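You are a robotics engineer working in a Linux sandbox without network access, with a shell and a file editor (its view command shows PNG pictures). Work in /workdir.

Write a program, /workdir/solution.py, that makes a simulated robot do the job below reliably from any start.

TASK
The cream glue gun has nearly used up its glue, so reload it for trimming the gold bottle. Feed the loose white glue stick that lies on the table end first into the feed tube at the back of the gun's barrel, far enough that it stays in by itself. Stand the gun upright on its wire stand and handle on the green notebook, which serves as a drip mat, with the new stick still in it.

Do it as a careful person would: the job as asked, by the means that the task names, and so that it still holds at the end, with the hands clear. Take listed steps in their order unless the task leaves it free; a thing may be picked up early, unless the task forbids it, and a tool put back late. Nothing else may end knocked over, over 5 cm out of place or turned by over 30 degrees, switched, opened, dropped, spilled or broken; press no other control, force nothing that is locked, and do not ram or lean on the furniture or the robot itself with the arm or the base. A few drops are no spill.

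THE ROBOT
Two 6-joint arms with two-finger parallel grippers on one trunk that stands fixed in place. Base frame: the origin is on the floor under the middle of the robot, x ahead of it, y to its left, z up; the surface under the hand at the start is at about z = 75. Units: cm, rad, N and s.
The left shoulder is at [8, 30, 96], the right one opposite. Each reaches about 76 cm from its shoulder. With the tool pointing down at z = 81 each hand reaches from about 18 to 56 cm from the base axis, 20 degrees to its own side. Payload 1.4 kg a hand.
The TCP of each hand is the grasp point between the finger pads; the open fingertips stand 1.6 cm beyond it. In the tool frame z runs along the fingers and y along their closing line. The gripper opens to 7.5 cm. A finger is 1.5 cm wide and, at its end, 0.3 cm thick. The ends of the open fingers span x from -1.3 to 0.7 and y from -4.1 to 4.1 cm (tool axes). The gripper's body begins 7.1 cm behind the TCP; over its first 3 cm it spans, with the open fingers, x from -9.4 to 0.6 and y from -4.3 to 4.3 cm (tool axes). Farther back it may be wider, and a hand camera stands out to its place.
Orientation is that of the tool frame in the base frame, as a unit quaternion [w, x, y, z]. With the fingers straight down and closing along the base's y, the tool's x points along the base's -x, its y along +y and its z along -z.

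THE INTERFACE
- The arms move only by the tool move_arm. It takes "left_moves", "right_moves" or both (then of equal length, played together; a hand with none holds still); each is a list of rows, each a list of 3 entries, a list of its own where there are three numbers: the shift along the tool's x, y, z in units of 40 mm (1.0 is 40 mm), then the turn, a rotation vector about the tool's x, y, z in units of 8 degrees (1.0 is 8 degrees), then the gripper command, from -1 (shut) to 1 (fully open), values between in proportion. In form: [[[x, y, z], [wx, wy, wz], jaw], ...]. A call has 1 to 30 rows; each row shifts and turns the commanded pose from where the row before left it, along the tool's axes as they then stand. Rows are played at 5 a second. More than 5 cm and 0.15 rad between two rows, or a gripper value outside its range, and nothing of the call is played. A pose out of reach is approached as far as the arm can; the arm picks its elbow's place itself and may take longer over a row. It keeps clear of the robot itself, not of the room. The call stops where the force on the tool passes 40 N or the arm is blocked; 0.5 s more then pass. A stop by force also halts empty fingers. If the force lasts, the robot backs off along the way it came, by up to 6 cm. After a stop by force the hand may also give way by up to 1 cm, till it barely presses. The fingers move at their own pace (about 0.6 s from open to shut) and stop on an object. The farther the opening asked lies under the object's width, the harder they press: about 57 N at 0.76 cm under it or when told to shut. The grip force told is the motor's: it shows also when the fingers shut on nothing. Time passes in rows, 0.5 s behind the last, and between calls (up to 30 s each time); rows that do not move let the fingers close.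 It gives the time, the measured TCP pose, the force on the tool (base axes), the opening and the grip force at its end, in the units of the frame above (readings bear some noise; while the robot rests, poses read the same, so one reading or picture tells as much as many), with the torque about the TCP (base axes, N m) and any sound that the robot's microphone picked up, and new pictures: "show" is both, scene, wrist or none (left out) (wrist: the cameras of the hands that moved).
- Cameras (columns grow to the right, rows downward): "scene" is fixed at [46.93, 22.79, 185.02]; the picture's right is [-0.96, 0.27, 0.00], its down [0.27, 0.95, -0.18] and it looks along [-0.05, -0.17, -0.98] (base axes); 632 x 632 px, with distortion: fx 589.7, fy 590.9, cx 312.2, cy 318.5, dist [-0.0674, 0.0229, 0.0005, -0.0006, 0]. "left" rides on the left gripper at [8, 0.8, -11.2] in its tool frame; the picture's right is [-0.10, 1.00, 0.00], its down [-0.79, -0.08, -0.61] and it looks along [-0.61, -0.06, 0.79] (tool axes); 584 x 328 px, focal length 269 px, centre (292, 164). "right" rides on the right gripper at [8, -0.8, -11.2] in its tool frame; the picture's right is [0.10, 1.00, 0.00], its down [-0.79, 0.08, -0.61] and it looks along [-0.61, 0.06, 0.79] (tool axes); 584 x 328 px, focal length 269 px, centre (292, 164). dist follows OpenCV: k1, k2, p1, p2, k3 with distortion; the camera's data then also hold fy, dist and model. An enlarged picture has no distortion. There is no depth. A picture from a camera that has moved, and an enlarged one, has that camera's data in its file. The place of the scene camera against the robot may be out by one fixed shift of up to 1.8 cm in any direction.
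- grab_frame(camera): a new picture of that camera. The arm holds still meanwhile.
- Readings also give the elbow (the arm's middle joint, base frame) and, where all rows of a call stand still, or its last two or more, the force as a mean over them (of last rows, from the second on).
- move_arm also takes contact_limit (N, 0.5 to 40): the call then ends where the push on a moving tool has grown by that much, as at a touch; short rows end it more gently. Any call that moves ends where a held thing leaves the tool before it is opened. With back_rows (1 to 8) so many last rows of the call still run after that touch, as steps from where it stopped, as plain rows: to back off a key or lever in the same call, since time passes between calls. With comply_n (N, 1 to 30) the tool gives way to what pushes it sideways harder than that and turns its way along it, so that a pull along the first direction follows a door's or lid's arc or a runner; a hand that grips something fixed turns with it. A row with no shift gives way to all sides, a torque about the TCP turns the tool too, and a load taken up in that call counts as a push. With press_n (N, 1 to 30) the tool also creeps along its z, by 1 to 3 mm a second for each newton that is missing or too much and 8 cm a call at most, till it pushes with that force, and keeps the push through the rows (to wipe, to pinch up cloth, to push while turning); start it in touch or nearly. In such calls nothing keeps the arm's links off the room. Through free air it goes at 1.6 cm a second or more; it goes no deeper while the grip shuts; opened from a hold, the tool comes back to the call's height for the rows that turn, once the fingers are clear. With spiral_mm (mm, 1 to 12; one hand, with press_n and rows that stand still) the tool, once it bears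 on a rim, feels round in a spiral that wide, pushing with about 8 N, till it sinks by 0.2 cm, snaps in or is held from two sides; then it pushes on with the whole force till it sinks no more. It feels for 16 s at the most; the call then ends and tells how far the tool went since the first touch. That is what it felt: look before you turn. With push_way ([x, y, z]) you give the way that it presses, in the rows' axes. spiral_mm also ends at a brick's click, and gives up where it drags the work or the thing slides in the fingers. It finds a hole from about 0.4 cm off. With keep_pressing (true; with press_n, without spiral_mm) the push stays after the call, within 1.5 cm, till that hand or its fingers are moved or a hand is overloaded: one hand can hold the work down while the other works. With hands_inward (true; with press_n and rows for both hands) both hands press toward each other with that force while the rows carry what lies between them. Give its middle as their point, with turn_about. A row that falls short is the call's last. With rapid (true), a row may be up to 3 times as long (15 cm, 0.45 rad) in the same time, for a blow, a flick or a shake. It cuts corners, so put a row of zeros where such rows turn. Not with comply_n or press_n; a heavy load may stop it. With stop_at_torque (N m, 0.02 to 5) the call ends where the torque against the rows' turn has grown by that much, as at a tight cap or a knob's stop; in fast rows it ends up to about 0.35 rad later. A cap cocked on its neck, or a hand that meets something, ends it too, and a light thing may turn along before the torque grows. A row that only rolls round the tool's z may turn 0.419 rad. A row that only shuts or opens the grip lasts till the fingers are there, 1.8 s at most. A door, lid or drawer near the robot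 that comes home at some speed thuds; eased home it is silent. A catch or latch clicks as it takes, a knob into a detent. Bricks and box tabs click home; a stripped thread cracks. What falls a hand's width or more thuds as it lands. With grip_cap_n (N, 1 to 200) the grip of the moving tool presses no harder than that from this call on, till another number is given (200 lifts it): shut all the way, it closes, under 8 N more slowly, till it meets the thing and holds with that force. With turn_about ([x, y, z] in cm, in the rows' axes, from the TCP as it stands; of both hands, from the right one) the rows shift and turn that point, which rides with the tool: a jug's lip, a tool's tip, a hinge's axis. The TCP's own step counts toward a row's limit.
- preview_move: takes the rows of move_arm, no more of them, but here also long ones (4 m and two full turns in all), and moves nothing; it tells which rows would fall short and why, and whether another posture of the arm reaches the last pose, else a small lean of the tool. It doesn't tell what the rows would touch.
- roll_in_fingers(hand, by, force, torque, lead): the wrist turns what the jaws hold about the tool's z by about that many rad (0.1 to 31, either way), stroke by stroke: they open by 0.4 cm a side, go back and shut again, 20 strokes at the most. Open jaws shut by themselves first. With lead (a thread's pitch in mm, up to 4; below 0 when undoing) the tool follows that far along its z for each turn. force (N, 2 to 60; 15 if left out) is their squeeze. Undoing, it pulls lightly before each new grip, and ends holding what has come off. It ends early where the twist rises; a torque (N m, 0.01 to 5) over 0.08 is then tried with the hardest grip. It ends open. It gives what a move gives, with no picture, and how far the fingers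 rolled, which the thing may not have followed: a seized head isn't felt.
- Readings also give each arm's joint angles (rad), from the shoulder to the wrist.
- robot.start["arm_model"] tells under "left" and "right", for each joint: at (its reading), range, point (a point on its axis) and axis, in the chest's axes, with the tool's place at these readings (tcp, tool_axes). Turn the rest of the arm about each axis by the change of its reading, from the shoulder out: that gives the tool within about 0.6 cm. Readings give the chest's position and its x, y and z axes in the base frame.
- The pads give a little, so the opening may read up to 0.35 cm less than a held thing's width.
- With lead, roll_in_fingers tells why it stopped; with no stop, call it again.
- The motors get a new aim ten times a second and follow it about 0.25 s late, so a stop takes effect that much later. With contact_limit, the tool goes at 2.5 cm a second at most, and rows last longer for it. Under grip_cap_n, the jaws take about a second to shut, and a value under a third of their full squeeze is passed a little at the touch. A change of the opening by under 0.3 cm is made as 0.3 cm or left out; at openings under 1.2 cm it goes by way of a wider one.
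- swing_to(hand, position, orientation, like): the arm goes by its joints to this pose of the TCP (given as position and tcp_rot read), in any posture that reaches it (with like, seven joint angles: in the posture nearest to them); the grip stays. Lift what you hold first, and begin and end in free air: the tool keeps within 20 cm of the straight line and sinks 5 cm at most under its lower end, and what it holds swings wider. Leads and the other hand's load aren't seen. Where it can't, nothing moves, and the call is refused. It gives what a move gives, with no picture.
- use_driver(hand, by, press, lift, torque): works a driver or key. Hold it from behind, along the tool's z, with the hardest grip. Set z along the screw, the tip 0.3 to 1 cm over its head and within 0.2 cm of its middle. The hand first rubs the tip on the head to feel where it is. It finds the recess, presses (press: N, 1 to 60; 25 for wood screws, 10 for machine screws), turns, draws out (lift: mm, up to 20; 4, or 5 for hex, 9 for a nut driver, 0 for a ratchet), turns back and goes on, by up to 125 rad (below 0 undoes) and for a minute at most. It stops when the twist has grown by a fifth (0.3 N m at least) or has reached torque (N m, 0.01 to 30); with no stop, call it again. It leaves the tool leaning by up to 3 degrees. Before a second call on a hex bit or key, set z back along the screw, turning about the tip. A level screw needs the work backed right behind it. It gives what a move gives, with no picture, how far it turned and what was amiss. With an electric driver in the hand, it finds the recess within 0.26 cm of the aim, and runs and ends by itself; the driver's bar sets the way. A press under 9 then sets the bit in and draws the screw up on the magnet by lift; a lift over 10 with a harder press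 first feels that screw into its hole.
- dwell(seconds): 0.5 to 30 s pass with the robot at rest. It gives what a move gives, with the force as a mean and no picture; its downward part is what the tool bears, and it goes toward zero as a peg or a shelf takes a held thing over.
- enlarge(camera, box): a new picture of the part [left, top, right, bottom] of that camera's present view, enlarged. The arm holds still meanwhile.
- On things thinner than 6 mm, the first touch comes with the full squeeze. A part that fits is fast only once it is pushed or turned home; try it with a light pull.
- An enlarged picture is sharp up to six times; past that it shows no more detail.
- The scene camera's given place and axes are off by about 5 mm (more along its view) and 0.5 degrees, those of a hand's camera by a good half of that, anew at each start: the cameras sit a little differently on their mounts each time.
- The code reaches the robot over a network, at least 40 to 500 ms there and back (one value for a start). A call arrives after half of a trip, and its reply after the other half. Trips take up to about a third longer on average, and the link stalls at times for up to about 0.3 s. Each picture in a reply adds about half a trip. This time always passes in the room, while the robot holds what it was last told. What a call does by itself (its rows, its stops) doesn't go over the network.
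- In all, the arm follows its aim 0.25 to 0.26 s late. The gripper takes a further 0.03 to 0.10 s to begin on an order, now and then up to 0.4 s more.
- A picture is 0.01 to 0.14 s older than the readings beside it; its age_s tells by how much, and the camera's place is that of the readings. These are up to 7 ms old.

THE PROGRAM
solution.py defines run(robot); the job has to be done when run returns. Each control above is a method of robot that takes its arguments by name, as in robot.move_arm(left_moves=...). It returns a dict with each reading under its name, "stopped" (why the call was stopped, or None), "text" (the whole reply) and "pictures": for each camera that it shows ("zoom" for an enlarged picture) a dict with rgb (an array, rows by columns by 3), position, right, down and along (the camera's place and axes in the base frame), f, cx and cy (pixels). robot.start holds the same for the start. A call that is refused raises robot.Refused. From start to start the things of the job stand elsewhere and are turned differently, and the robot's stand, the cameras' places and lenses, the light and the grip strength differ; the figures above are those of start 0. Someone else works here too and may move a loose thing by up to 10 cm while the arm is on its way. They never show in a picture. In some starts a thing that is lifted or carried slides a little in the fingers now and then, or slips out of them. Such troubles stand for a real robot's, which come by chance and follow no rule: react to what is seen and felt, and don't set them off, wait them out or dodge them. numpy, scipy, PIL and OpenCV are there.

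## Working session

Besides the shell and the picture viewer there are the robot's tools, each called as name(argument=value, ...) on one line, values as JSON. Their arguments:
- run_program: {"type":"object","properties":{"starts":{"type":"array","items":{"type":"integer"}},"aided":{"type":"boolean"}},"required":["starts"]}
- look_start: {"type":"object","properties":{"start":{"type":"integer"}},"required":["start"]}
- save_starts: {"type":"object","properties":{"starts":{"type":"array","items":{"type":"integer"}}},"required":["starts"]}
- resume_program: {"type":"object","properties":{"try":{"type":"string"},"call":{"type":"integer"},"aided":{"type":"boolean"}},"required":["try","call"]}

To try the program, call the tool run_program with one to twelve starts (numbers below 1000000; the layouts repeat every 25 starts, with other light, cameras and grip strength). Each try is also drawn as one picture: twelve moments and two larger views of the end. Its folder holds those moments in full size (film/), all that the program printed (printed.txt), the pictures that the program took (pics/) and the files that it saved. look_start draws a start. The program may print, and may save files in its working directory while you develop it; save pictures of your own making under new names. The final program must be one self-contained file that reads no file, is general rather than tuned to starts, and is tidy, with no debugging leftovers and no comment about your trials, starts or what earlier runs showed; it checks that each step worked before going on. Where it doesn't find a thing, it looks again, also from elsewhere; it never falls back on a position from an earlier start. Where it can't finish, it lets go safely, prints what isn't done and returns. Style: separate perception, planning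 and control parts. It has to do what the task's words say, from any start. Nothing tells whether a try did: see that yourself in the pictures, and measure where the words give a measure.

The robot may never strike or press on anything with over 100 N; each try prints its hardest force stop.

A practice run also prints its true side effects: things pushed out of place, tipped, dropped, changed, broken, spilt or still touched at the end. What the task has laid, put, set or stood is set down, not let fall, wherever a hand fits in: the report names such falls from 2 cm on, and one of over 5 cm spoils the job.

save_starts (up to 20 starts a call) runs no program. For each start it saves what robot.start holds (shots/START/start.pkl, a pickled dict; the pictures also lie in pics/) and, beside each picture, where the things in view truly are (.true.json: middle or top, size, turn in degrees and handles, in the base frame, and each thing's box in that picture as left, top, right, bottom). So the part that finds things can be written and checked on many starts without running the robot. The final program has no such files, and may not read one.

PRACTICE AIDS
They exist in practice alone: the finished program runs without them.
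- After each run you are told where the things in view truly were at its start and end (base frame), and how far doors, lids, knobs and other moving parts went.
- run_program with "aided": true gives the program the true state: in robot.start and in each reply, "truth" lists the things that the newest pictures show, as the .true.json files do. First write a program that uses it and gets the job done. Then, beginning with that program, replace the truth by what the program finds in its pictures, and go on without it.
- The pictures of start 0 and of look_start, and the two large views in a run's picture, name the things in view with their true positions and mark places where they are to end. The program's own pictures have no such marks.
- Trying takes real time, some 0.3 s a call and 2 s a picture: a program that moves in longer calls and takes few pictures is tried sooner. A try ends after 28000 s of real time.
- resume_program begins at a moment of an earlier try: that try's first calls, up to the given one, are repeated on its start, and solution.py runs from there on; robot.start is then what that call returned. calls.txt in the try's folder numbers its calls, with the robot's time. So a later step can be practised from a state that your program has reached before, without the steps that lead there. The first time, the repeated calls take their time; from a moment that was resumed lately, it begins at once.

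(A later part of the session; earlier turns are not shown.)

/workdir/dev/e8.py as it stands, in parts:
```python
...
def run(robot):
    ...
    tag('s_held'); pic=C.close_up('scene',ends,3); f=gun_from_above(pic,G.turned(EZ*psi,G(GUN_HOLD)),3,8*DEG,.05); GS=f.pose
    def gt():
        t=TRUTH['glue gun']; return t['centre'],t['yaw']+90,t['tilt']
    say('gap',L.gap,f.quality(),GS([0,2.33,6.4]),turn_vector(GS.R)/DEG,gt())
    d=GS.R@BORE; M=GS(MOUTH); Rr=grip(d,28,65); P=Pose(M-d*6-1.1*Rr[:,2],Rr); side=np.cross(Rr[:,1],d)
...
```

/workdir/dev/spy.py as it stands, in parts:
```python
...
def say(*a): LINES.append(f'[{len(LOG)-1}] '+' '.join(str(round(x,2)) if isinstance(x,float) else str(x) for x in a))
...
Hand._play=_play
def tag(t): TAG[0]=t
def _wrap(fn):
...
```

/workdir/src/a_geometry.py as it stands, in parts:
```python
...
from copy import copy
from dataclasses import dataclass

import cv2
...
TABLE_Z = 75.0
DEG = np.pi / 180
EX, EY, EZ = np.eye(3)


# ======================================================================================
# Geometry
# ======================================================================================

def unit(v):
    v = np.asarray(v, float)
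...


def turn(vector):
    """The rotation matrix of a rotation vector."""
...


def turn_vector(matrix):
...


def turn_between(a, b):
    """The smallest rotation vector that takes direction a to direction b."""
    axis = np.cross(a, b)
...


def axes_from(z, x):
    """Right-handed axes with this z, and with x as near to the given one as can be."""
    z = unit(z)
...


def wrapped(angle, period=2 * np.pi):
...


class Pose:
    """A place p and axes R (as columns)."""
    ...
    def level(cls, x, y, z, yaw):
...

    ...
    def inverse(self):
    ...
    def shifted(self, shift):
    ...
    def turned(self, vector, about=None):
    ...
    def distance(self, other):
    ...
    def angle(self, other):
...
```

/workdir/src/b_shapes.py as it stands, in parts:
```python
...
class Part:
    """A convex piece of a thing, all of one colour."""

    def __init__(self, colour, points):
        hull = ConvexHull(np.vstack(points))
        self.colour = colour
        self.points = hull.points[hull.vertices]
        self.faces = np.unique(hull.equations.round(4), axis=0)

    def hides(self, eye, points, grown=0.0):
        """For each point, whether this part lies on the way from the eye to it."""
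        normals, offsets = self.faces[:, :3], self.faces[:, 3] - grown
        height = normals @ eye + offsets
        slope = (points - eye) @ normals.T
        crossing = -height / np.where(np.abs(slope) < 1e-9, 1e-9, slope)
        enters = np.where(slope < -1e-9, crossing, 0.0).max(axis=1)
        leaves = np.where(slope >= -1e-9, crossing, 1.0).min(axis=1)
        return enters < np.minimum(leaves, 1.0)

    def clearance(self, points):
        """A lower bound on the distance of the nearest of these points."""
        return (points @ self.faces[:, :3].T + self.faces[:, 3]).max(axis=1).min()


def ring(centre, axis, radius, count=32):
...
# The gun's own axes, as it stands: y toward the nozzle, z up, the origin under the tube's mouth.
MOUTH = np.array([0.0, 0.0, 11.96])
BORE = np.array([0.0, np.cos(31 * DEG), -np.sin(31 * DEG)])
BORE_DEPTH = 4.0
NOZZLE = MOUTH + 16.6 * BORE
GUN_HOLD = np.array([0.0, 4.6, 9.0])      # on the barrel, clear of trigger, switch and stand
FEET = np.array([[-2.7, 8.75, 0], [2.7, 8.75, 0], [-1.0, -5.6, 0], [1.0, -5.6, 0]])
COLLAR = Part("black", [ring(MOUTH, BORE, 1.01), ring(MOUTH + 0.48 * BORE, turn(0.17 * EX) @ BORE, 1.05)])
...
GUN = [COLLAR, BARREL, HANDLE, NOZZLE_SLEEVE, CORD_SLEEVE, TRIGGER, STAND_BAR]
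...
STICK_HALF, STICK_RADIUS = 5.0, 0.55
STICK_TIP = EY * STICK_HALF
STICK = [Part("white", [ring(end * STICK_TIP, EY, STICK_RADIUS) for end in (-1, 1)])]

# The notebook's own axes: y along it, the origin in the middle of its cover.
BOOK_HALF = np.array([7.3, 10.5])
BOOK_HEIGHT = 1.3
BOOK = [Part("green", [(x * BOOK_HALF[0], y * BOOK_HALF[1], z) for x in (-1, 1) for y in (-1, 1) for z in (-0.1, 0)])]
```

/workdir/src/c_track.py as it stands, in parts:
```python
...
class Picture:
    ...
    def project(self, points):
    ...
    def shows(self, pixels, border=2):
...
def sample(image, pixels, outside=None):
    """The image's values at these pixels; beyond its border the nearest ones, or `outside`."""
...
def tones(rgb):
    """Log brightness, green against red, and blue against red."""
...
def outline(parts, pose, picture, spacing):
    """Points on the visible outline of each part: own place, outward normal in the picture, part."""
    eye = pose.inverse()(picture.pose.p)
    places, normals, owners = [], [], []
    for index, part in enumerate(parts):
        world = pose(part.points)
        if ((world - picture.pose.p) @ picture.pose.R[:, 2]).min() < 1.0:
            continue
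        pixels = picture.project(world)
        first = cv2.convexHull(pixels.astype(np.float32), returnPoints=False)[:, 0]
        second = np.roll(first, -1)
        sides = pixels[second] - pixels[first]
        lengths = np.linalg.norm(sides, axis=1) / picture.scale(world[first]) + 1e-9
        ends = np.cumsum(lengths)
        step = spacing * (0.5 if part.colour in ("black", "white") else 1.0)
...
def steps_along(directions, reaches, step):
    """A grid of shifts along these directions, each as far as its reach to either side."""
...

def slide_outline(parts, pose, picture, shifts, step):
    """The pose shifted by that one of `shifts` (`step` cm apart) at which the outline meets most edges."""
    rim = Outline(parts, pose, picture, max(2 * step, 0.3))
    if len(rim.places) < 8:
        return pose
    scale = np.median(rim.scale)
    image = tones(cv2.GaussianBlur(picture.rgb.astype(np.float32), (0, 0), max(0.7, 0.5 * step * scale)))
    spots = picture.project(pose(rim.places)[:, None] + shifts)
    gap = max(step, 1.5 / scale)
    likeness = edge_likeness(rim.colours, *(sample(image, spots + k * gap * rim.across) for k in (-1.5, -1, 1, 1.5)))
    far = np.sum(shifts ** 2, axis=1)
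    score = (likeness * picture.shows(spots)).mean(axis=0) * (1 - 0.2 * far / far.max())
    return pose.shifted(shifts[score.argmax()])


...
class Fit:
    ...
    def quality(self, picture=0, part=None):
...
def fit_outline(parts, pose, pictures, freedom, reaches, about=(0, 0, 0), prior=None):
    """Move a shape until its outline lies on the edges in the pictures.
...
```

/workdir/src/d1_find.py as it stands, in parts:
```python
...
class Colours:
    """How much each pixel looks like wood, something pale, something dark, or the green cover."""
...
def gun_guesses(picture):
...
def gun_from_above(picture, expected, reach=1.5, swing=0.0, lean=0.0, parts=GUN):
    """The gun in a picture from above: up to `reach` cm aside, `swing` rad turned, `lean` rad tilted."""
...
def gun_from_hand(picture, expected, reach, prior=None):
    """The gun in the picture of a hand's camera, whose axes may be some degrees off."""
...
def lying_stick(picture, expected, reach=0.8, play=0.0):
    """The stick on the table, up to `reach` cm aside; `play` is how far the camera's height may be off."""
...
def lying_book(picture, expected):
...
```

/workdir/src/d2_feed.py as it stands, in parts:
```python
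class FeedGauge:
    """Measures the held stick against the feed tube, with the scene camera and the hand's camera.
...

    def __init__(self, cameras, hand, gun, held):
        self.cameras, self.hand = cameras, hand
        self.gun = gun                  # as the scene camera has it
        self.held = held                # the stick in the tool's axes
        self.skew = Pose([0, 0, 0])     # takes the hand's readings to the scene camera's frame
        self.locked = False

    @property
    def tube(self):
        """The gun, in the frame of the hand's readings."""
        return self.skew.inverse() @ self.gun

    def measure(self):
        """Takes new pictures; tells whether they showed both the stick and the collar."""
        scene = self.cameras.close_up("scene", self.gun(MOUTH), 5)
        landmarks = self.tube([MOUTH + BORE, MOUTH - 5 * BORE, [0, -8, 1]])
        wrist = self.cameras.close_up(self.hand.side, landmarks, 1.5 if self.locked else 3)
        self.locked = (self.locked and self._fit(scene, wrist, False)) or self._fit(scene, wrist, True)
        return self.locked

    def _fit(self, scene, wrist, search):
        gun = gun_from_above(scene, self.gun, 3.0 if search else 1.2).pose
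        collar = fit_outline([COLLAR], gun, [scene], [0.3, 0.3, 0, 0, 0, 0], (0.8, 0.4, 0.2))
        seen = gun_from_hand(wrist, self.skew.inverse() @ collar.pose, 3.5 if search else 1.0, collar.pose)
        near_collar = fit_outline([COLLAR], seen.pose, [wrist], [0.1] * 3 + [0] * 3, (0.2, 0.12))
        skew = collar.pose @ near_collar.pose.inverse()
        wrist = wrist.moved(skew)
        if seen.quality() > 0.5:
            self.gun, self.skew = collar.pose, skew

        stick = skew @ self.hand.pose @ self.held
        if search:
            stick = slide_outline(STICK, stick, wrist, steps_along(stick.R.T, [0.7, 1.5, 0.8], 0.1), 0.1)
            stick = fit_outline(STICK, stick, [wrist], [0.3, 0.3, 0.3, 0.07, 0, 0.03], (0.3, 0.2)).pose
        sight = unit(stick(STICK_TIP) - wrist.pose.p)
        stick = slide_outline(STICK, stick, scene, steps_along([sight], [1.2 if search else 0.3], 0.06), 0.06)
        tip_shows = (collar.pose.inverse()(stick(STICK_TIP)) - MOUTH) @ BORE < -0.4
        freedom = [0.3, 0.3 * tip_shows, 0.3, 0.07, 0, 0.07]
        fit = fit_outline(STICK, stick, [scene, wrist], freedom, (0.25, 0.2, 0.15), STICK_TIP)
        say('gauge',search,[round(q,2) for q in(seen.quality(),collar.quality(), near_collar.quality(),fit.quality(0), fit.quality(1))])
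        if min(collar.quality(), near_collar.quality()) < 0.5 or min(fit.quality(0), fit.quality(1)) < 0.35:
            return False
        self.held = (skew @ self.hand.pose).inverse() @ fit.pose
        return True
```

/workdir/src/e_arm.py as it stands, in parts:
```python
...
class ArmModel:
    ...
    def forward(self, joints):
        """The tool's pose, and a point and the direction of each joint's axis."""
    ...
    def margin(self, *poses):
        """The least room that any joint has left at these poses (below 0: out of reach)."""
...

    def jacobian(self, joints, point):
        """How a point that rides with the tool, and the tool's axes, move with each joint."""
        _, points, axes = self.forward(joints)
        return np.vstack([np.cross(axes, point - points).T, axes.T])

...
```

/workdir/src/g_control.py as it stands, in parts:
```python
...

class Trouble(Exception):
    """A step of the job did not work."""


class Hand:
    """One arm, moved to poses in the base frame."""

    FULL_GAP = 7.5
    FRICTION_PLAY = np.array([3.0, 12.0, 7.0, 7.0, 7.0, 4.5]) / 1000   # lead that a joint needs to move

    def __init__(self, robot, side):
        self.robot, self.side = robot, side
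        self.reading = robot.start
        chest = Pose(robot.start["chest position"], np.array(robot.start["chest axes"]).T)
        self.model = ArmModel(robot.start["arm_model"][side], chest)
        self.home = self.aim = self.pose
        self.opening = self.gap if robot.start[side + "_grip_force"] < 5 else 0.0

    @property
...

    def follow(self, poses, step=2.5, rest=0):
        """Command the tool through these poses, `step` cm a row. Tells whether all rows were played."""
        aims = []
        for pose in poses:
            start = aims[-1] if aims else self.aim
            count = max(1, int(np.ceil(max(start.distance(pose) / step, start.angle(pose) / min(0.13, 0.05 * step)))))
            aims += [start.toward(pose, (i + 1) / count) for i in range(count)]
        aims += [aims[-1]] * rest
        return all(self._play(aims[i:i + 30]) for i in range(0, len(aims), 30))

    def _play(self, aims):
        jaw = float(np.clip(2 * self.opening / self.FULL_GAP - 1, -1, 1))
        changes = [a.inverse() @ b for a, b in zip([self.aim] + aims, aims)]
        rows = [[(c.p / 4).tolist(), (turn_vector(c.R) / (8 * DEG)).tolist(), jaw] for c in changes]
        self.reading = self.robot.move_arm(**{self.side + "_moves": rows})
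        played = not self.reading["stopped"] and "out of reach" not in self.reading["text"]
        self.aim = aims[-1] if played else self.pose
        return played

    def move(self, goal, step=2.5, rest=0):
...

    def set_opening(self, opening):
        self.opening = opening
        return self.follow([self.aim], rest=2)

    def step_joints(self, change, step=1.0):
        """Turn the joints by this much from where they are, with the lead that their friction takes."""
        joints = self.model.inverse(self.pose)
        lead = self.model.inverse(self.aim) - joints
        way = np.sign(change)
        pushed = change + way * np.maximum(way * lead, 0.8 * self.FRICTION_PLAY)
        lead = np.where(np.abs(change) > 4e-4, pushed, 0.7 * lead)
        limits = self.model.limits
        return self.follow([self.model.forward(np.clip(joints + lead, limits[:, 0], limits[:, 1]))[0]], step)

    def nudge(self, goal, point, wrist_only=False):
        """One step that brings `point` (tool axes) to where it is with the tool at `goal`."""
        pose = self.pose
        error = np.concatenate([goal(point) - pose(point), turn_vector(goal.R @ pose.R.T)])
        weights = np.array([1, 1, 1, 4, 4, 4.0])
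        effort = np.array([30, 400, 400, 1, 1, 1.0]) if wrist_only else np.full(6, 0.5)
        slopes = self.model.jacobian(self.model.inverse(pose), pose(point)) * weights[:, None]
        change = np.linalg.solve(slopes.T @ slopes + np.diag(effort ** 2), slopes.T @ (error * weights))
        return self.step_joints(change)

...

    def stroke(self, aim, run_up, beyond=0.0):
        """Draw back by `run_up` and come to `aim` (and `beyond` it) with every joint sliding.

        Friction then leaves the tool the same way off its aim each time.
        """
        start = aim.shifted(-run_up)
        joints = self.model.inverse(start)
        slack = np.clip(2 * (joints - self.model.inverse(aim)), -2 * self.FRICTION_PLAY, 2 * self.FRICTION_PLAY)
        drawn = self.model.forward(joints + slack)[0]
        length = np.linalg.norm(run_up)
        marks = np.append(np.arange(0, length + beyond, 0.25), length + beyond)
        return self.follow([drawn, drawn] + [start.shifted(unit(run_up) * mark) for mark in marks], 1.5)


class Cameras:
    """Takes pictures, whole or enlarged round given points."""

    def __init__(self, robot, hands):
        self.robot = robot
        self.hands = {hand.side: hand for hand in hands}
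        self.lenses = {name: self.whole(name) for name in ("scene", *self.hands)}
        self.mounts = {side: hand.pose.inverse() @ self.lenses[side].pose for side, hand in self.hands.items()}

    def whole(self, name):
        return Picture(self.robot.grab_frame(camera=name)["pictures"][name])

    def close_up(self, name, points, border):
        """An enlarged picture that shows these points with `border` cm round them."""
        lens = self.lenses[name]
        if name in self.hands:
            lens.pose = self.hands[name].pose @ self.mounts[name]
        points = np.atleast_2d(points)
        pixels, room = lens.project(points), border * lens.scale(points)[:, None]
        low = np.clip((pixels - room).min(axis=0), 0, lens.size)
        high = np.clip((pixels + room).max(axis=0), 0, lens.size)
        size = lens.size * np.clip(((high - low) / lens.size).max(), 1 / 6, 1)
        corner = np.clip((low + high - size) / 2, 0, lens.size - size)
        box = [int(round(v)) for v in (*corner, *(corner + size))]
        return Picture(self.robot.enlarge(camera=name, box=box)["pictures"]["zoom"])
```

```bash
cd /workdir; python3 - <<'EOF'
s=open('src/b_shapes.py').read()
s=s.replace('''MOUTH = np.array([0.0, 0.0, 11.96])
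BORE = np.array([0.0, np.cos(31 * DEG), -np.sin(31 * DEG)])
''','''TUBE = Pose([0.0, 0.0, 11.96], turn(-31 * DEG * EX))      # at the mouth, with y down the bore
MOUTH, BORE = TUBE.p, TUBE.R[:, 1]
''').replace('"""A convex piece of a thing, all of one colour."""','"""A convex piece of a thing, all of one colour. One without a colour only hides others."""')
s=s.replace('''
# The notebook's own axes''','''

def fed_stick(depth):
    """What stands out of the gun of a stick that is fed in so far, in the gun's axes."""
    return Part("white", [ring(MOUTH + s * BORE, BORE, STICK_RADIUS) for s in (0, depth - 2 * STICK_HALF)])


# The notebook's own axes''')
s=s.rstrip('\n')+'''


def gripper_points(opening):
    """Points on the fingers and the body of a gripper, in the tool's axes."""
    half = opening / 2
    edges = [np.linspace([tip, side * (half + 0.4), 1.6], [root, side * (half + 2.2), -7.0], 7)
             for side in (-1, 1) for tip, root in ((0.7, 0.0), (-1.3, -7.5))]
    body = [(x, y, z) for x in np.linspace(-9.4, 0.6, 6) for y in np.linspace(-4.5, 4.5, 5) for z in (-7.1, -10, -13)]
    return np.vstack([*edges, body])


CAMERA_POINTS = np.array([(x, y, z) for x in (3, 6, 10) for y in (-2.5, 0, 2.5) for z in (-13, -10)])


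'''
open('src/b_shapes.py','w').write(s)
s=open('src/c_track.py').read()
s=s.replace("        if ((world - picture.pose.p)","        if part.colour is None or ((world - picture.pose.p)")
open('src/c_track.py','w').write(s)

s=open('src/d2_feed.py').read()
s=s.replace('''        """The gun, in the frame of the hand's readings."""
        return self.skew.inverse() @ self.gun
''','''        """The tube's mouth, in the frame of the hand's readings."""
        return self.skew.inverse() @ self.gun @ TUBE

    @property
    def tip(self):
        """The stick's tip now, in the tube's axes: aside, deep, up."""
        return (self.tube.inverse() @ self.hand.pose @ self.held)(STICK_TIP)
''').replace("self.tube([MOUTH + BORE, MOUTH - 5 * BORE, [0, -8, 1]])","self.tube([EY, -5 * EY, -13.5 * EZ])").replace("seen.quality() > 0.5","seen.quality() > 0.6")
s=s.replace('''            stick = slide_outline(STICK, stick, wrist, steps_along(stick.R.T, [0.7, 1.5, 0.8], 0.1), 0.1)
''','''            stick = slide_outline(STICK, stick, wrist, steps_along(stick.R.T, [0.6, 2.0, 0.8], 0.12), 0.12)
''')
s+='''class Eyes:
    """Finds the things of the job, and looks again where one does not show."""

    def __init__(self, cameras):
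        self.cameras = cameras

    def _search(self, name, guesses, confirm):
        for camera in self.cameras.viewpoints():
            for guess in guesses(self.cameras.whole(camera)):
                pose = confirm(guess, camera)
                if pose is not None:
                    return pose
        raise Trouble(f"the {name} is nowhere to be seen")

    def find_gun(self):
        def ranked(picture):
            fits = [gun_from_above(picture, guess) for guess in gun_guesses(picture)]
            return [fit.pose for fit in sorted(fits, key=Fit.quality, reverse=True)[:2]]

        return self._search("standing glue gun", ranked, self.gun_at)

    def find_stick(self):
        return self._search("glue stick", stick_guesses, self.stick_at)

    def find_book(self):
        return self._search("notebook", book_guesses, self.book_at)

    def gun_at(self, expected, camera="scene"):
        """The free-standing gun, if it is about there."""
        picture = self.cameras.close_up(camera, expected(GUN_ENDS), 4)
        fit = gun_from_above(picture, expected, 2.0, 8 * DEG)
        say('gun_at',fit.quality(),fit.quality(part=0))
        return fit.pose if fit.quality() > 0.35 and fit.quality(part=GUN.index(COLLAR)) > 0.4 else None

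    def stick_at(self, expected, camera="scene"):
        """The lying stick, if it is about there."""
        near = camera != "scene"
        picture = self.cameras.close_up(camera, expected([STICK_TIP, -STICK_TIP]), 3.5)
        fit = lying_stick(picture, expected, 3.0 if near else 1.0, 1.0 if near else 0.0)
        say('stick_at',camera,fit.quality(),fit.pose.p,fit.pose.yaw/DEG)
        return fit.pose if fit.quality() > 0.5 and is_plain_rod(picture, fit.pose) else None

    def book_at(self, expected, camera="scene"):
        """The notebook, if it is about there."""
        picture = self.cameras.close_up(camera, expected(BOOK[0].points), 3)
        fit = lying_book(picture, expected)
        say('book_at',fit.quality(),fit.pose.p,fit.pose.yaw/DEG,green_match(picture, fit.pose))
        return fit.pose if fit.quality() > 0.2 and green_match(picture, fit.pose) > 0.93 else None

    def gun_ahead(self, side, expected, upright):
        """The standing gun as the hand in front of its nozzle sees it."""
        picture = self.cameras.close_up(side, expected([MOUTH + EZ, FEET[0], FEET[1], NOZZLE]), 3)
        fit = gun_from_hand(picture, expected, 3.0, upright)
        say('gun_ahead',fit.quality(),fit.pose(GUN_HOLD)-upright(GUN_HOLD),turn_vector(fit.pose.R)/DEG)
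        return fit.pose if fit.quality() > 0.3 else None

    def held_gun(self, expected, extras, sure=False):
        """The gun in the hand, from above; `extras` are the fed stick and the gripper that hides its front."""
        picture = self.cameras.close_up("scene", expected(GUN_ENDS[:2]), 8)
        parts = GUN + extras
        fit = gun_from_above(picture, expected, 3.0, 0, 3.9 * DEG, parts)
        if fit.quality() < 0.6:
            fit = gun_from_above(picture, expected, 4.0, 8 * DEG, 12.1 * DEG, parts)
        say('held_gun',fit.quality(),fit.pose([0,2.33,6.4]),fit.pose.yaw/DEG,fit.pose.tilt/DEG,fit.pose.R[2,:2]/DEG,TRUTH.get('glue gun'))
        return fit.pose if fit.quality() > 0.42 else None

    def stick_depth(self, gun):
        """How deep the stick sits in the gun, going by how far it stands out; None if it is not there."""
        depths = np.arange(0, BORE_DEPTH + 0.7, 0.1)
        tube = gun @ TUBE
        picture = self.cameras.close_up("scene", tube([[0, 0, 0], -2 * STICK_TIP]), 3)
        stick = tube @ Pose(2 * EY - STICK_TIP)
        stick = fit_outline(STICK, stick, [picture], [0.2, 0, 0, 0, 0, 0.05], (0.6, 0.4, 0.2), STICK_TIP).pose
        stick = slide_outline(STICK, stick, picture, np.outer(depths - 2, tube.R[:, 1]), 0.1, end=-STICK_HALF)
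        fit = fit_outline(STICK, stick, [picture], [0.1, 0.2, 0, 0, 0, 0.02], (0.25, 0.2))
        depth = tube.inverse()(fit.pose(STICK_TIP))[1]
        say('stick_depth',fit.quality(),depth)
        return depth if fit.quality() > 0.3 else None


'''
s=s.replace("extras, sure=False)","extras)")
open('src/d2_feed.py','w').write(s)

s=open('src/d1_find.py').read()
s+='''def is_plain_rod(picture, stick):
    """Whether what lies there is pale and smooth all along, and ends where the stick would."""
    spine = np.outer(np.linspace(-4.3, 4.3, 60), EY)
    pixels = picture.project(stick(np.array([spine + EX * x for x in (-0.3, 0, 0.3)])))
    roughness = np.median(np.abs(np.diff(tones(sample(picture.rgb, pixels))[..., 0], axis=1)))
    pale = Colours(picture).pale.astype(np.float32)
    beyond = sample(pale, picture.project(stick(np.outer([-6, 6], EY))))
    say('rod',roughness*100,sample(pale, pixels).mean(),beyond)
    return roughness < 0.035 and sample(pale, pixels).mean() > 0.6 and beyond.min() < 0.5


def green_match(picture, book):
    """Near 1 where the cover's green fills this outline, as far as it shows, and lies nowhere round it."""
    colours = Colours(picture)
    spots = steps_along([EX, EY], BOOK_HALF + 3, 0.4)
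    room = (BOOK_HALF - np.abs(spots[:, :2])).min(axis=1)
    green, wood = (sample(image.astype(np.float32), picture.project(book(spots)), outside=0)
                   for image in (colours.green, colours.wood))
    right = green[room > 0].sum()
    return right / (right + green[room < -0.8].sum() + wood[room > 0.8].sum() + 10)


'''
open('src/d1_find.py','w').write(s)
s=open('src/b_shapes.py').read()
s=s.replace("FEET = ","GUN_ENDS = np.array([[0.0, -9.6, 0.8], MOUTH, NOZZLE])\nFEET = ")
open('src/b_shapes.py','w').write(s)
s=open('src/c_track.py').read()
s=s.replace('''def slide_outline(parts, pose, picture, shifts, step):
    """The pose shifted by that one of `shifts` (`step` cm apart) at which the outline meets most edges."""''','''def slide_outline(parts, pose, picture, shifts, step, end=None):
    """The pose shifted by that one of `shifts` (`step` cm apart) at which the outline meets most edges.

    With `end`, only the outline at that y of the shape counts.
    """''').replace('''    score = (likeness * picture.shows(spots)).mean(axis=0)''','''    if end is not None:
        likeness *= np.abs(rim.places[:, 1:2] - end) < 0.5
    score = (likeness * picture.shows(spots)).mean(axis=0)''')
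open('src/c_track.py','w').write(s)

s=open('src/g_control.py').read()
s=s.replace('''    FRICTION_PLAY =''','''    STIFFNESS = np.array([8000.0, 8000, 8000, 1000, 1000, 1000])       # of the joints, N cm a rad
    FRICTION_PLAY =''')
s=s.replace('''    def follow(self''','''    @property
    def holding(self):
        return self.opening == 0 and self.gap > 0.5

    @property
    def push(self):
        """The force that the joints' springs put on the tool, friction included."""
        joints = self.model.inverse(self.pose)
        torques = self.STIFFNESS * (self.model.inverse(self.aim) - joints)
        return np.linalg.lstsq(self.model.jacobian(joints, self.pose.p).T, torques, rcond=None)[0][:3]

    def follow(self''',1)
s=s.replace('''    def stroke(self''','''    def press(self, aim, force, point=(0, 0, 0)):
        """Lead the joints on from `aim` by as much as it takes to put this force on `point` (tool axes)."""
        joints = self.model.inverse(aim)
        lead = self.model.jacobian(joints, aim(point))[:3].T @ force / self.STIFFNESS
        return self.follow([self.model.forward(self.model.limited(joints + lead))[0]], 0.35, rest=1)

    def trimmed(self, shift, point, way):
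        """The aim with `point` shifted; across `way` only by the joints that slide in a stroke along it."""
        joints = self.model.inverse(self.aim)
        slopes = self.model.jacobian(joints, self.aim(point))
        rates = np.abs(np.linalg.lstsq(slopes, [*way, 0, 0, 0], rcond=None)[0])
        ease = np.minimum(1.5 * rates / self.FRICTION_PLAY, 1) ** 2 / np.linalg.norm(slopes[:3], axis=0).clip(15)
        eased, ahead = slopes[:3] * ease, way * (shift @ way)
        change = ease * np.linalg.solve(eased.T @ eased + 0.01 * np.eye(6), eased.T @ (shift - ahead))
        return self.model.forward(joints + change)[0].shifted(ahead)

    def stroke(self''')
s=s.replace('''        limits = self.model.limits
        return self.follow([self.model.forward(np.clip(joints + lead, limits[:, 0], limits[:, 1]))[0]], step)''','''        return self.follow([self.model.forward(self.model.limited(joints + lead))[0]], step)''')
s=s.replace('''    def set_opening(''','''    def rise(self, height, step=2.5):
        return self.move(self.model.in_reach(self.aim.shifted(EZ * height)), step)

    def set_opening(''')
s=s.replace('''    def close_up(self''','''    def viewpoints(self):
        """Names of cameras to look with, one after the other; the free hands move in between."""
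        yield "scene"
        free = [hand for hand in self.hands.values() if not hand.holding]
        for place in (0, 1):
            for hand in free:
                hand.rise(max(0.0, TABLE_Z + 20 - hand.pose.p[2]))
                hand.move(lookout(hand.model, hand.home, place))
            yield "scene"
        for hand in free:
            for place in (1, 2, 3):
                hand.move(lookout(hand.model, hand.home, place))
                yield hand.side
            hand.move(lookout(hand.model, hand.home, 0))

    def close_up(self''')
s=s.replace('''class Trouble(Exception):
    """A step of the job did not work."""


''','')
open('src/g_control.py','w').write(s.rstrip('\n')+'\n\n\n')
s=open('src/a_geometry.py').read()
s=s.replace('''EX, EY, EZ = np.eye(3)
''','''EX, EY, EZ = np.eye(3)


class Trouble(Exception):
    """A step of the job did not work."""
''').replace("from dataclasses import dataclass","from dataclasses import dataclass\nfrom itertools import product")
open('src/a_geometry.py','w').write(s)
s=open('src/e_arm.py').read()
s=s.replace('''    def jacobian(''','''    def limited(self, joints):
        return np.clip(joints, self.limits[:, 0], self.limits[:, 1])

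    def in_reach(self, pose):
        """This pose, drawn toward the shoulder or pushed away from it as far as the joints need."""
        inward = unit((self.points[0] - pose(self.wrist_in_tool)) * [1, 1, 0])
        options = [pose.shifted(inward * shift) for shift in sorted(np.arange(-10, 25, 0.5), key=abs)]
        return next((option for option in options if self.margin(option) > 0.1), pose)

    def jacobian(''')
open('src/e_arm.py','w').write(s)
EOF
cat > src/f_plan.py <<'EOF'
# ======================================================================================
# Planning: grasps and places
# ======================================================================================

def best(options, what):
    """The choice with the highest score among (score, choice) pairs."""
    if not options:
        raise Trouble(f"{what} is out of reach")
    return max(options, key=lambda option: option[0])[1]


def lookout(arm, home, place):
    """Poses high over the table: 0 is well out of the scene camera's way, the others look at the table."""
    outward = EY * np.sign(home.p[1])
    ahead, aside = ((-8, 14), (-2, -2), (4, -18), (8, 2))[place]
    return arm.in_reach(home.shifted(EX * ahead + outward * aside + EZ * 16).turned(-EY * (0.8 if place else 0.3)))


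def held_stick(lean):
    """The stick in the tool's axes, with the fingers leaning toward its tip."""
    along = np.array([np.cos(lean), 0, np.sin(lean)])
    return Pose([0, 0, 1.1], np.column_stack([EY, along, np.cross(EY, along)]))


@dataclass
class StickGrasp:
    heading: float      # of the end that will go in
    roll: float
    held: Pose

    def tool(self, stick):
        yaw = self.heading + wrapped(stick.yaw - self.heading, np.pi)
        return Pose(stick.p, turn(EZ * yaw) @ turn(EY * self.roll)) @ self.held.inverse()


def plan_stick_grasp(arm, stick, gun, opening):
    """A grasp across the stick's middle that leaves one end free and in the hand camera's view."""
    hand = np.vstack([gripper_points(opening), CAMERA_POINTS])
    options = []
    for end, roll, lean in product((0, np.pi), range(-24, 25, 6), (28, 20, 12)):
        grasp = StickGrasp(stick.yaw + end, roll * DEG, held_stick(lean * DEG))
        tool = grasp.tool(stick)
        reach = arm.margin(tool.shifted(-EZ), tool.shifted(5 * EZ))
        swept = gun.inverse()(np.vstack([tool(hand) + EZ * height for height in (0, 2, 4)]))
        room = min(part.clearance(swept) for part in GUN)
        if reach > 0.03 and room > 0:
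            options.append((6 * min(reach, 0.3) + 1.5 * min(room, 2.5) - 0.04 * abs(roll) + 0.06 * lean
                            - 0.03 * tool(arm.wrist_in_tool)[0], grasp))
    return best(options, "the glue stick")


def gun_grip(swing=0.0):
    """The tool in the gun's axes: from over the nozzle, with a finger on either side of the barrel."""
    return Pose(GUN_HOLD, turn(EZ * swing) @ axes_from([0, -np.sin(65 * DEG), -np.cos(65 * DEG)], EY))


def feed_pose(tube, held, roll, tip):
    """The tool with the stick along the bore and its tip at this place (tube axes)."""
    return tube @ Pose(np.asarray(tip) - STICK_TIP, turn(EY * roll)) @ held.inverse()


def plan_feed_roll(arm, tube, held):
    """How far the feeding hand is rolled round the bore, so that its camera looks on from the side."""
    options = []
    for roll in np.array([-75, -65, -55, 55, 65, 75]) * DEG:
        reach = arm.margin(*(feed_pose(tube, held, roll, EY * depth) for depth in (-3, 7)))
        toward_robot = (tube.R @ turn(EY * roll))[0, 2] < 0
        if reach > 0.1:
            options.append((min(reach, 0.4) + toward_robot - 0.2 * abs(abs(roll) - 65 * DEG), roll))
    return best(options, "the feed tube")


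def plan_gun_swing(arm, gun):
    """The least angle off the gun's plane at which the hand reaches it; the gun turns by that when gripped."""
    options = []
    for swing in np.arange(-30, 31, 2) * DEG:
        reach = arm.margin(gun @ gun_grip(swing))
        if reach > 0.08:
            options.append((min(reach, 0.3) - 0.8 * abs(swing), swing))
    return best(options, "the glue gun")


def room_on_book(book, points):
    """How far inside the notebook's edge the outermost of these points lies."""
    return (BOOK_HALF - np.abs(book.inverse()(np.atleast_2d(points))[:, :2])).min()


def plan_stand(arm, book, heading):
    """Where the gun is to stand: feet well on the notebook, nozzle over it, the hand on the robot's side."""
    options = []
    for yaw, middle in product(np.arange(0, 360, 4) * DEG, (1.6, 2.4, 3.2, 3.9)):
        gun = book @ Pose.level(0, 0, 0, yaw) @ Pose(-EY * middle)
        feet, nozzle = room_on_book(book, gun(FEET)), room_on_book(book, gun(NOZZLE))
        if feet < 1.0 or gun.R[0, 1] > -0.3:
            continue
        tool = gun @ gun_grip()
        reach = arm.margin(tool.shifted(-2 * EZ), tool.shifted(9 * EZ).turned(-0.2 * gun.R[:, 0]))
        if reach > 0.03:
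            options.append((min(feet, 2.2) + 0.7 * min(nozzle, 1.3) + 6 * min(reach, 0.3)
                            - 0.2 * abs(wrapped(gun.yaw - heading)), gun))
    return best(options, "the notebook")


EOF
cat > src/h_job.py <<'EOF'
# ======================================================================================
# The job
# ======================================================================================

def need(result, problem):
    if result is None or result is False:
        raise Trouble(problem)
    return result


class StickHand:
    """The work of the hand that feeds the stick."""

    OPENING = 3.0
    MOST_PUSH = 32.0

    def __init__(self, hand, eyes):
        self.hand, self.eyes = hand, eyes
        self.held = None        # the stick in the tool's axes
        self.picked_at = None   # the tool's pose where it took the stick
        self.gauge = None

    def check_hold(self):
        if not 0.6 < self.hand.gap < 1.4:
            raise Trouble("the glue stick is not in the fingers")

    def pick(self, gun):
        """Take the stick off the table, looking at it again on the way down."""
        hand = self.hand
        stick = self.eyes.find_stick()
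        grasp = plan_stick_grasp(hand.model, stick, gun, self.OPENING)
        say('grasp',grasp.heading/DEG,grasp.roll/DEG,grasp.held.R[:,1])
        hand.opening = self.OPENING
        hand.move(hand.model.in_reach(grasp.tool(stick).shifted(14 * EZ)))
        for height in (5.0, 2.5):
            above = grasp.tool(stick).shifted(EZ * height)
            hand.move(above)
            hand.settle(above, tolerance=0.3)
            stick = need(self.eyes.stick_at(stick, hand.side), "the glue stick is not where it was")
        tool = grasp.tool(stick)
        hand.settle(tool.shifted(1.5 * EZ))
        hand.follow([hand.aim.shifted(EZ * (tool.p[2] - 1.3 - hand.aim.p[2]))], 0.8, rest=1)
        stick = need(self.eyes.stick_at(stick, hand.side), "the glue stick is not where it was")
        aside, along, _ = stick.R.T @ (hand.pose(grasp.held.p) - stick.p)
        say('down',aside,along,_)
        if abs(aside) > 0.9 or abs(along) > 1.2:
            raise Trouble("the fingers came down beside the glue stick's middle")
        hand.set_opening(0)
        self.held, self.picked_at = grasp.held, hand.pose
        self.check_hold()
        hand.rise(5)
        self.check_hold()

    def line_up(self, gun):
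        """Bring the stick in line with the bore, its tip just short of the mouth."""
        hand = self.hand
        gauge = self.gauge = FeedGauge(self.eyes.cameras, hand, gun, self.held)
        roll = plan_feed_roll(hand.model, gauge.tube, self.held)
        aside = turn(EY * roll) @ EZ
        waiting = feed_pose(gauge.tube, self.held, roll, 8 * aside - 3 * EY)
        hand.rise(max(0.0, waiting.p[2] - hand.aim.p[2] - 3))
        hand.move(waiting)
        self.check_hold()
        for away, back in ((4.5, 1.8), (4.0, 2.8), (5.5, 1.0), (3.5, 2.0)):
            beside_mouth = feed_pose(gauge.tube, self.held, roll, away * aside - back * EY)
            hand.move(beside_mouth)
            hand.settle(beside_mouth, tolerance=0.4)
            self.check_hold()
            if gauge.measure():
                break
        else:
            raise Trouble("the stick and the feed tube can't be made out together")
        say('tip',gauge.tip,gauge.held(STICK_TIP),gauge.held.R[:,1])
        hand.follow([feed_pose(gauge.tube, gauge.held, roll, away * aside - 2.5 * EY) for away in (3, 0)], 1.5)
        hand.stroke(feed_pose(gauge.tube, gauge.held, roll, -1.2 * EY), gauge.tube.R[:, 1])
        for _ in range(7):
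            seen = gauge.measure()
            goal = feed_pose(gauge.tube, gauge.held, roll, -0.7 * EY)
            slant = np.linalg.norm(turn_between(hand.pose.R @ gauge.held.R[:, 1], gauge.tube.R[:, 1]))
            say('tip',gauge.tip,slant/DEG)
            if seen and np.linalg.norm(gauge.tip + 0.7 * EY) < 0.35 and slant < 2 * DEG:
                return
            hand.stroke(goal @ hand.pose.inverse() @ hand.aim, gauge.tube.R[:, 1])
            self.check_hold()
        raise Trouble("the stick does not line up with the feed tube")

    def enter(self):
        """Dab the tip at the mouth until it is in: the bore leaves only a millimetre of play."""
        hand, gauge = self.hand, self.gauge
        gain = np.array([0.6, 1.0, 0.6])
        for _ in range(25):
            point, way = gauge.held(STICK_TIP), gauge.tube.R[:, 1]
            hand.stroke(hand.trimmed(gauge.tube.R @ (gain * (0.1 * EY - gauge.tip)), point, way), way)
            self.check_hold()
            gain = np.full(3, 0.45)
            aside, deep, up = gauge.tip
            say('dab',gauge.tip)
            if np.hypot(aside, up) > 0.1 or deep < -0.05:
                continue
            resting = hand.aim
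            hand.press(resting, 3.5 * way, point)
            seen = gauge.measure()
            aside, deep, up = gauge.tip
            say('entered?',gauge.tip)
            if seen and deep > 0.17 and np.hypot(aside, up) < 0.22:
                return resting
            hand.follow([resting.shifted(-1.5 * way)], 0.8)
            hand.stroke(resting.shifted(-0.8 * way), way)
            gauge.measure()
            gain[1] = 1.0
        raise Trouble("the stick does not enter the feed tube")

    def push_home(self, resting, brace, depth=0.1):
        """Push along the bore, no harder than it takes, while `brace` holds the gun against it."""
        hand = self.hand
        point, way = self.gauge.held(STICK_TIP), self.gauge.tube.R[:, 1]
        start = hand.pose(point)
        force, travel = 4.0, 0.0
        for _ in range(30):
            brace(-force * way)
            hand.press(resting.shifted(way * travel), force * way, point)
            progress = (hand.pose(point) - start) @ way - travel
            travel += progress
            reached = depth + travel - 0.04 * force     # the arm's links bend under the push
            say('push',force,travel,reached,hand.gap)
            if reached > BORE_DEPTH - 0.1 or (reached > BORE_DEPTH - 0.7 and progress < 0.15) or not hand.holding:
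                break
            if progress < 0.6:
                force += 2.0
            if force > self.MOST_PUSH:
                break
        for share in (0.5, 0.0):
            hand.press(hand.pose, share * force * way, point)
            brace(-share * force * way)

    def leave_stick(self):
        """Open the fingers and draw them off the stick sideways."""
        hand = self.hand
        hand.set_opening(self.OPENING)
        clear = hand.aim.shifted(-4 * hand.aim.R[:, 2])
        hand.follow([clear], 1.0)
        hand.move(clear.shifted(-4 * clear.R[:, 2] - 7 * self.gauge.tube.R[:, 1]))

    def retire(self):
        """Lay the stick back if it is still held, and take the hand out of the way."""
        hand = self.hand
        if hand.holding and self.picked_at is not None:
            if self.gauge is not None:
                hand.follow([hand.pose.shifted(-5 * self.gauge.tube.R[:, 1])], 1.0)
            for height, step in ((14, 2.5), (2, 2.0), (-1, 0.6)):
                if hand.pose.p[2] > self.picked_at.p[2] + height - 4:
                    hand.move(hand.model.in_reach(self.picked_at.shifted(EZ * height)), step)
        hand.set_opening(self.OPENING)
        self.gauge = None
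        hand.rise(max(0.0, TABLE_Z + 17 - hand.pose.p[2]))
        hand.move(lookout(hand.model, hand.home, 0))


class GunHand:
    """The work of the hand that holds and carries the gun."""

    CARRY_HEIGHT = 22.0     # lifts the cord clear of what it lies on

    def __init__(self, hand, eyes):
        self.hand, self.eyes = hand, eyes
        self.gun = None         # as the scene camera last saw it
        self.seen_from = None   # the tool's pose at that time
        self.resting = None     # the aim at which the hand just holds the standing gun
        self.extras = [Part(None, gun_grip()(gripper_points(3.6)))]

    def check_hold(self):
        if not (self.hand.holding and 2.6 < self.hand.gap < 4.4):
            raise Trouble("the glue gun is not in the fingers")

    @property
    def expected(self):
        """Where the held gun should be by now."""
        now, then = self.hand.pose, self.seen_from
        return self.gun.turned(turn_vector(now.R @ then.R.T), self.gun(GUN_HOLD)).shifted(now.p - then.p)

    def tool_for(self, gun):
        """The tool's pose that puts the held gun there."""
        return self.seen_from.turned(turn_vector(gun.R @ self.gun.R.T)).shifted(gun(GUN_HOLD) - self.gun(GUN_HOLD))

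    def sight(self, ground=None):
        """See how the gun lies in the hand; `ground` is the height of what it stands on, if it does."""
        expected = self.expected
        if ground is not None:
            expected = expected.shifted(EZ * (ground - expected(FEET)[:, 2].min()))
        self.gun = need(self.eyes.held_gun(expected, self.extras), "the glue gun can't be made out in the hand")
        self.seen_from = self.hand.pose
        return self.gun

    def take(self, gun):
        """Grip the standing gun by its barrel, without lifting it."""
        hand, seen = self.hand, gun
        swing = plan_gun_swing(hand.model, gun)
        hand.opening = hand.FULL_GAP
        hand.rise(max(0.0, TABLE_Z + 19 - hand.pose.p[2]))
        hand.move(hand.model.in_reach((gun @ gun_grip(swing)).shifted(gun.R @ [0, 12, 8])))
        for back in (12, 6):
            before = (seen @ gun_grip(swing)).shifted(gun.R @ [0, back, back / 4])
            hand.move(before)
            hand.settle(before, tolerance=0.4)
            ahead = need(self.eyes.gun_ahead(hand.side, seen, gun), "the glue gun is not where it was")
            seen = gun.shifted(ahead(GUN_HOLD) - gun(GUN_HOLD))
            swing = plan_gun_swing(hand.model, seen)
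        hand.move(seen @ gun_grip(swing), 1.5)
        hand.settle(seen @ gun_grip(swing))
        self.gun, self.seen_from = gun, hand.pose
        if self.sight(TABLE_Z).distance(gun) > 1.5:
            raise Trouble("the glue gun is not where it was")
        hand.set_opening(4.4)
        hand.set_opening(0)
        self.check_hold()
        self.gun = gun.turned(EZ * swing, gun(GUN_HOLD))
        self.straighten(TABLE_Z)
        self.resting = hand.aim

    def straighten(self, ground):
        """Turn the hand until the gun, which stands at this height, is upright."""
        for _ in range(3):
            gun = self.sight(ground)
            if gun.tilt < 3 * DEG:
                return
            upright = gun.turned(turn_between(gun.R[:, 2], EZ), gun(FEET.mean(axis=0)))
            self.hand.nudge(self.tool_for(upright.shifted(EZ * (ground - upright.p[2]))))
        self.sight(ground)

    def brace(self, force):
        """Hold against a push; the table takes its downward part and some of the rest."""
        self.hand.press(self.resting, 0.6 * force * [1, 1, 0])

    def carry_to(self, stand):
        """Lift the gun high and bring it over its new place."""
        hand = self.hand
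        top = TABLE_Z + GUN_HOLD[2] + self.CARRY_HEIGHT
        for share in (0.4, 1.0):
            hand.rise(share * max(0.0, top - hand.aim.p[2]), 2.0)
            self.check_hold()
        hand.move(hand.model.in_reach(self.tool_for(stand).shifted(EZ * self.CARRY_HEIGHT)), 2.0)
        self.check_hold()
        hand.move(hand.model.in_reach(self.tool_for(stand).shifted(EZ * 9)), 2.0)
        self.check_hold()

    def hover(self, stand, height):
        """Hold the gun upright this high over its place, however it hangs in the fingers."""
        goal = stand.shifted(EZ * height)
        for _ in range(4):
            gun = self.sight()
            if gun.angle(goal) < 3 * DEG and np.linalg.norm(gun(FEET) - goal(FEET), axis=1).max() < 0.8:
                return
            self.hand.settle(self.tool_for(goal), tolerance=0.3, tries=3)
            self.check_hold()

    def lower(self, stand):
        """Let the gun down until what is under it bears it."""
        hand, tool = self.hand, self.tool_for(stand)
        for _ in range(20):
            height = hand.pose.p[2]
            hand.nudge(Pose([*tool.p[:2], height - 0.7], tool.R))
            self.check_hold()
            say('lower',hand.pose.p-tool.p,hand.push)
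            if hand.push[2] < -2.5 and height - hand.pose.p[2] < 0.3:
                break
        if not -3.5 < hand.pose.p[2] - tool.p[2] < 3.0:
            raise Trouble("the gun did not come to stand at the height of its place")
        self.straighten(stand.p[2])

    def let_go(self):
        """Take the strain off the standing gun, open the fingers and lift them off it."""
        hand = self.hand
        hand.press(hand.pose, -1.5 * EZ)
        for opening in (hand.gap + 0.6, hand.FULL_GAP):
            hand.set_opening(min(opening, hand.FULL_GAP))
        hand.move(hand.model.in_reach(hand.aim.shifted(8 * EZ - 3 * hand.aim.R[:, 2])), 1.2)
        hand.rise(6)
        hand.move(lookout(hand.model, hand.home, 0))


class Job:
    """The steps in their order, each checked and tried again if need be."""

    FIRM_DEPTH = 3.0

    def __init__(self, robot):
        self.hands = [Hand(robot, "left"), Hand(robot, "right")]
        self.eyes = Eyes(Cameras(robot, self.hands))
        self.holder, self.feeder = GunHand(self.hands[0], self.eyes), StickHand(self.hands[1], self.eyes)
        self.depth = None

    def hold_gun(self):
        try:
            self.holder.take(self.eyes.find_gun())
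        except Trouble:
            self.holder.let_go()
            raise

    def feed_stick(self):
        holder, feeder = self.holder, self.feeder
        try:
            feeder.pick(holder.gun)
            feeder.line_up(holder.sight(TABLE_Z))
            feeder.push_home(feeder.enter(), holder.brace, 0.3)
            feeder.leave_stick()
            self.depth = need(self.eyes.stick_depth(holder.sight(TABLE_Z)), "the stick did not stay in the tube")
            if self.depth < self.FIRM_DEPTH:
                raise Trouble("the stick is not far enough in the tube")
            holder.extras.append(fed_stick(self.depth))
        finally:
            feeder.retire()

    def stand_gun(self):
        holder = self.holder
        book = self.eyes.find_book()
        stand = plan_stand(holder.hand.model, book, holder.gun.yaw)
        say('stand',stand.p,stand.yaw/DEG,room_on_book(book,stand(FEET)),room_on_book(book,stand(NOZZLE)))
        holder.carry_to(stand)
        holder.hover(stand, 3.0)
        need(self.eyes.book_at(book), "the notebook is not where it was")
        holder.lower(stand)
        book = need(self.eyes.book_at(book), "the notebook is not where it was")
        if room_on_book(book, holder.gun(FEET)) < 0.4 or holder.gun.tilt > 7 * DEG:
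            raise Trouble("the gun does not stand squarely on the notebook")
        holder.let_go()
        gun = self.eyes.gun_at(Pose.level(*holder.gun.p[:2], book.p[2], holder.gun.yaw))
        say('final',gun and (room_on_book(book, gun(FEET)),room_on_book(book, gun(NOZZLE)),self.eyes.stick_depth(gun)))

    def run(self):
        for step in (self.hold_gun, self.feed_stick, self.stand_gun):
            for attempt in range(4):
                try:
                    step()
                    break
                except Trouble as trouble:
                    print(trouble); say('TROUBLE',trouble)
            else:
                return


def run(robot):
    Job(robot).run()
EOF
python3 - <<'EOF'
s=open('/workdir/src/g_control.py').read()
a=s.index('    def nudge(self'); b=s.index('    def press(self')
s=s[:a]+'''    def nudge(self, goal):
        """One step toward a near pose, with the lead that the joints' friction takes."""
        joints = self.model.inverse(self.pose)
        change, lead = self.model.inverse(goal) - joints, self.model.inverse(self.aim) - joints
        way = np.sign(change) * (np.abs(change) > 0.002)
        lead += change + 0.8 * self.FRICTION_PLAY * way * (way != self.last_way)
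        return self.follow([self.model.forward(self.model.limited(joints + lead))[0]], 1.0)

    def settle(self, goal, tolerance=0.2, tries=4):
        """Work off what friction and load leave between the tool and its goal."""
        for _ in range(tries):
            if goal.distance(self.pose) < tolerance and goal.angle(self.pose) < 1.5 * DEG:
                return
            self.nudge(goal)

'''+s[b:]
a=s.index('    def step_joints(self'); b=s.index('    def nudge(self')
s=s[:a]+s[b:]
s=s.replace('''        self.reading = self.robot.move_arm(**{self.side + "_moves": rows})
''','''        before = self.model.inverse(self.aim)
        self.reading = self.robot.move_arm(**{self.side + "_moves": rows})
        change = self.model.inverse(aims[-1]) - before
        self.last_way = np.where(np.abs(change) > 0.002, np.sign(change), self.last_way)
''').replace('''        self.home = self.aim = self.pose
''','''        self.home = self.aim = self.pose
        self.last_way = np.zeros(6)     # which way each joint was last told to turn
''')
a=s.index('    def stroke(self'); b=s.index('class Cameras')
s=s[:a]+'''    def stroke(self, aim, way, run_up=1.5):
        """Draw back and come to `aim` along `way` with the joints sliding.

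        Friction then leaves the tool about the same distance off its aim each time.
        """
        joints = self.model.inverse(aim.shifted(-run_up * way))
        slack = np.clip(2 * (joints - self.model.inverse(aim)), -2 * self.FRICTION_PLAY, 2 * self.FRICTION_PLAY)
        drawn = self.model.forward(joints + slack)[0]
        return self.follow([drawn, drawn] + [aim.shifted(-back * way) for back in np.linspace(run_up, 0, 7)], 1.5)


'''+s[b:]
open('/workdir/src/g_control.py','w').write(s)
s=open('/workdir/src/d2_feed.py').read()
s=s.replace("TRUTH.get('glue gun'))","gt())")
open('/workdir/src/d2_feed.py','w').write(s)
s=open('/workdir/dev/spy.py').read()
s=s.replace("def tag(t)","""def gt():
    t=TRUTH.get('glue gun'); return t and (t['centre'],t['yaw']+90,t['tilt'])
def tag(t)""")
open('/workdir/dev/spy.py','w').write(s)
EOF
echo > dev/none.py; dev/mk.sh dev/none.py
```

```text
(no output)
```

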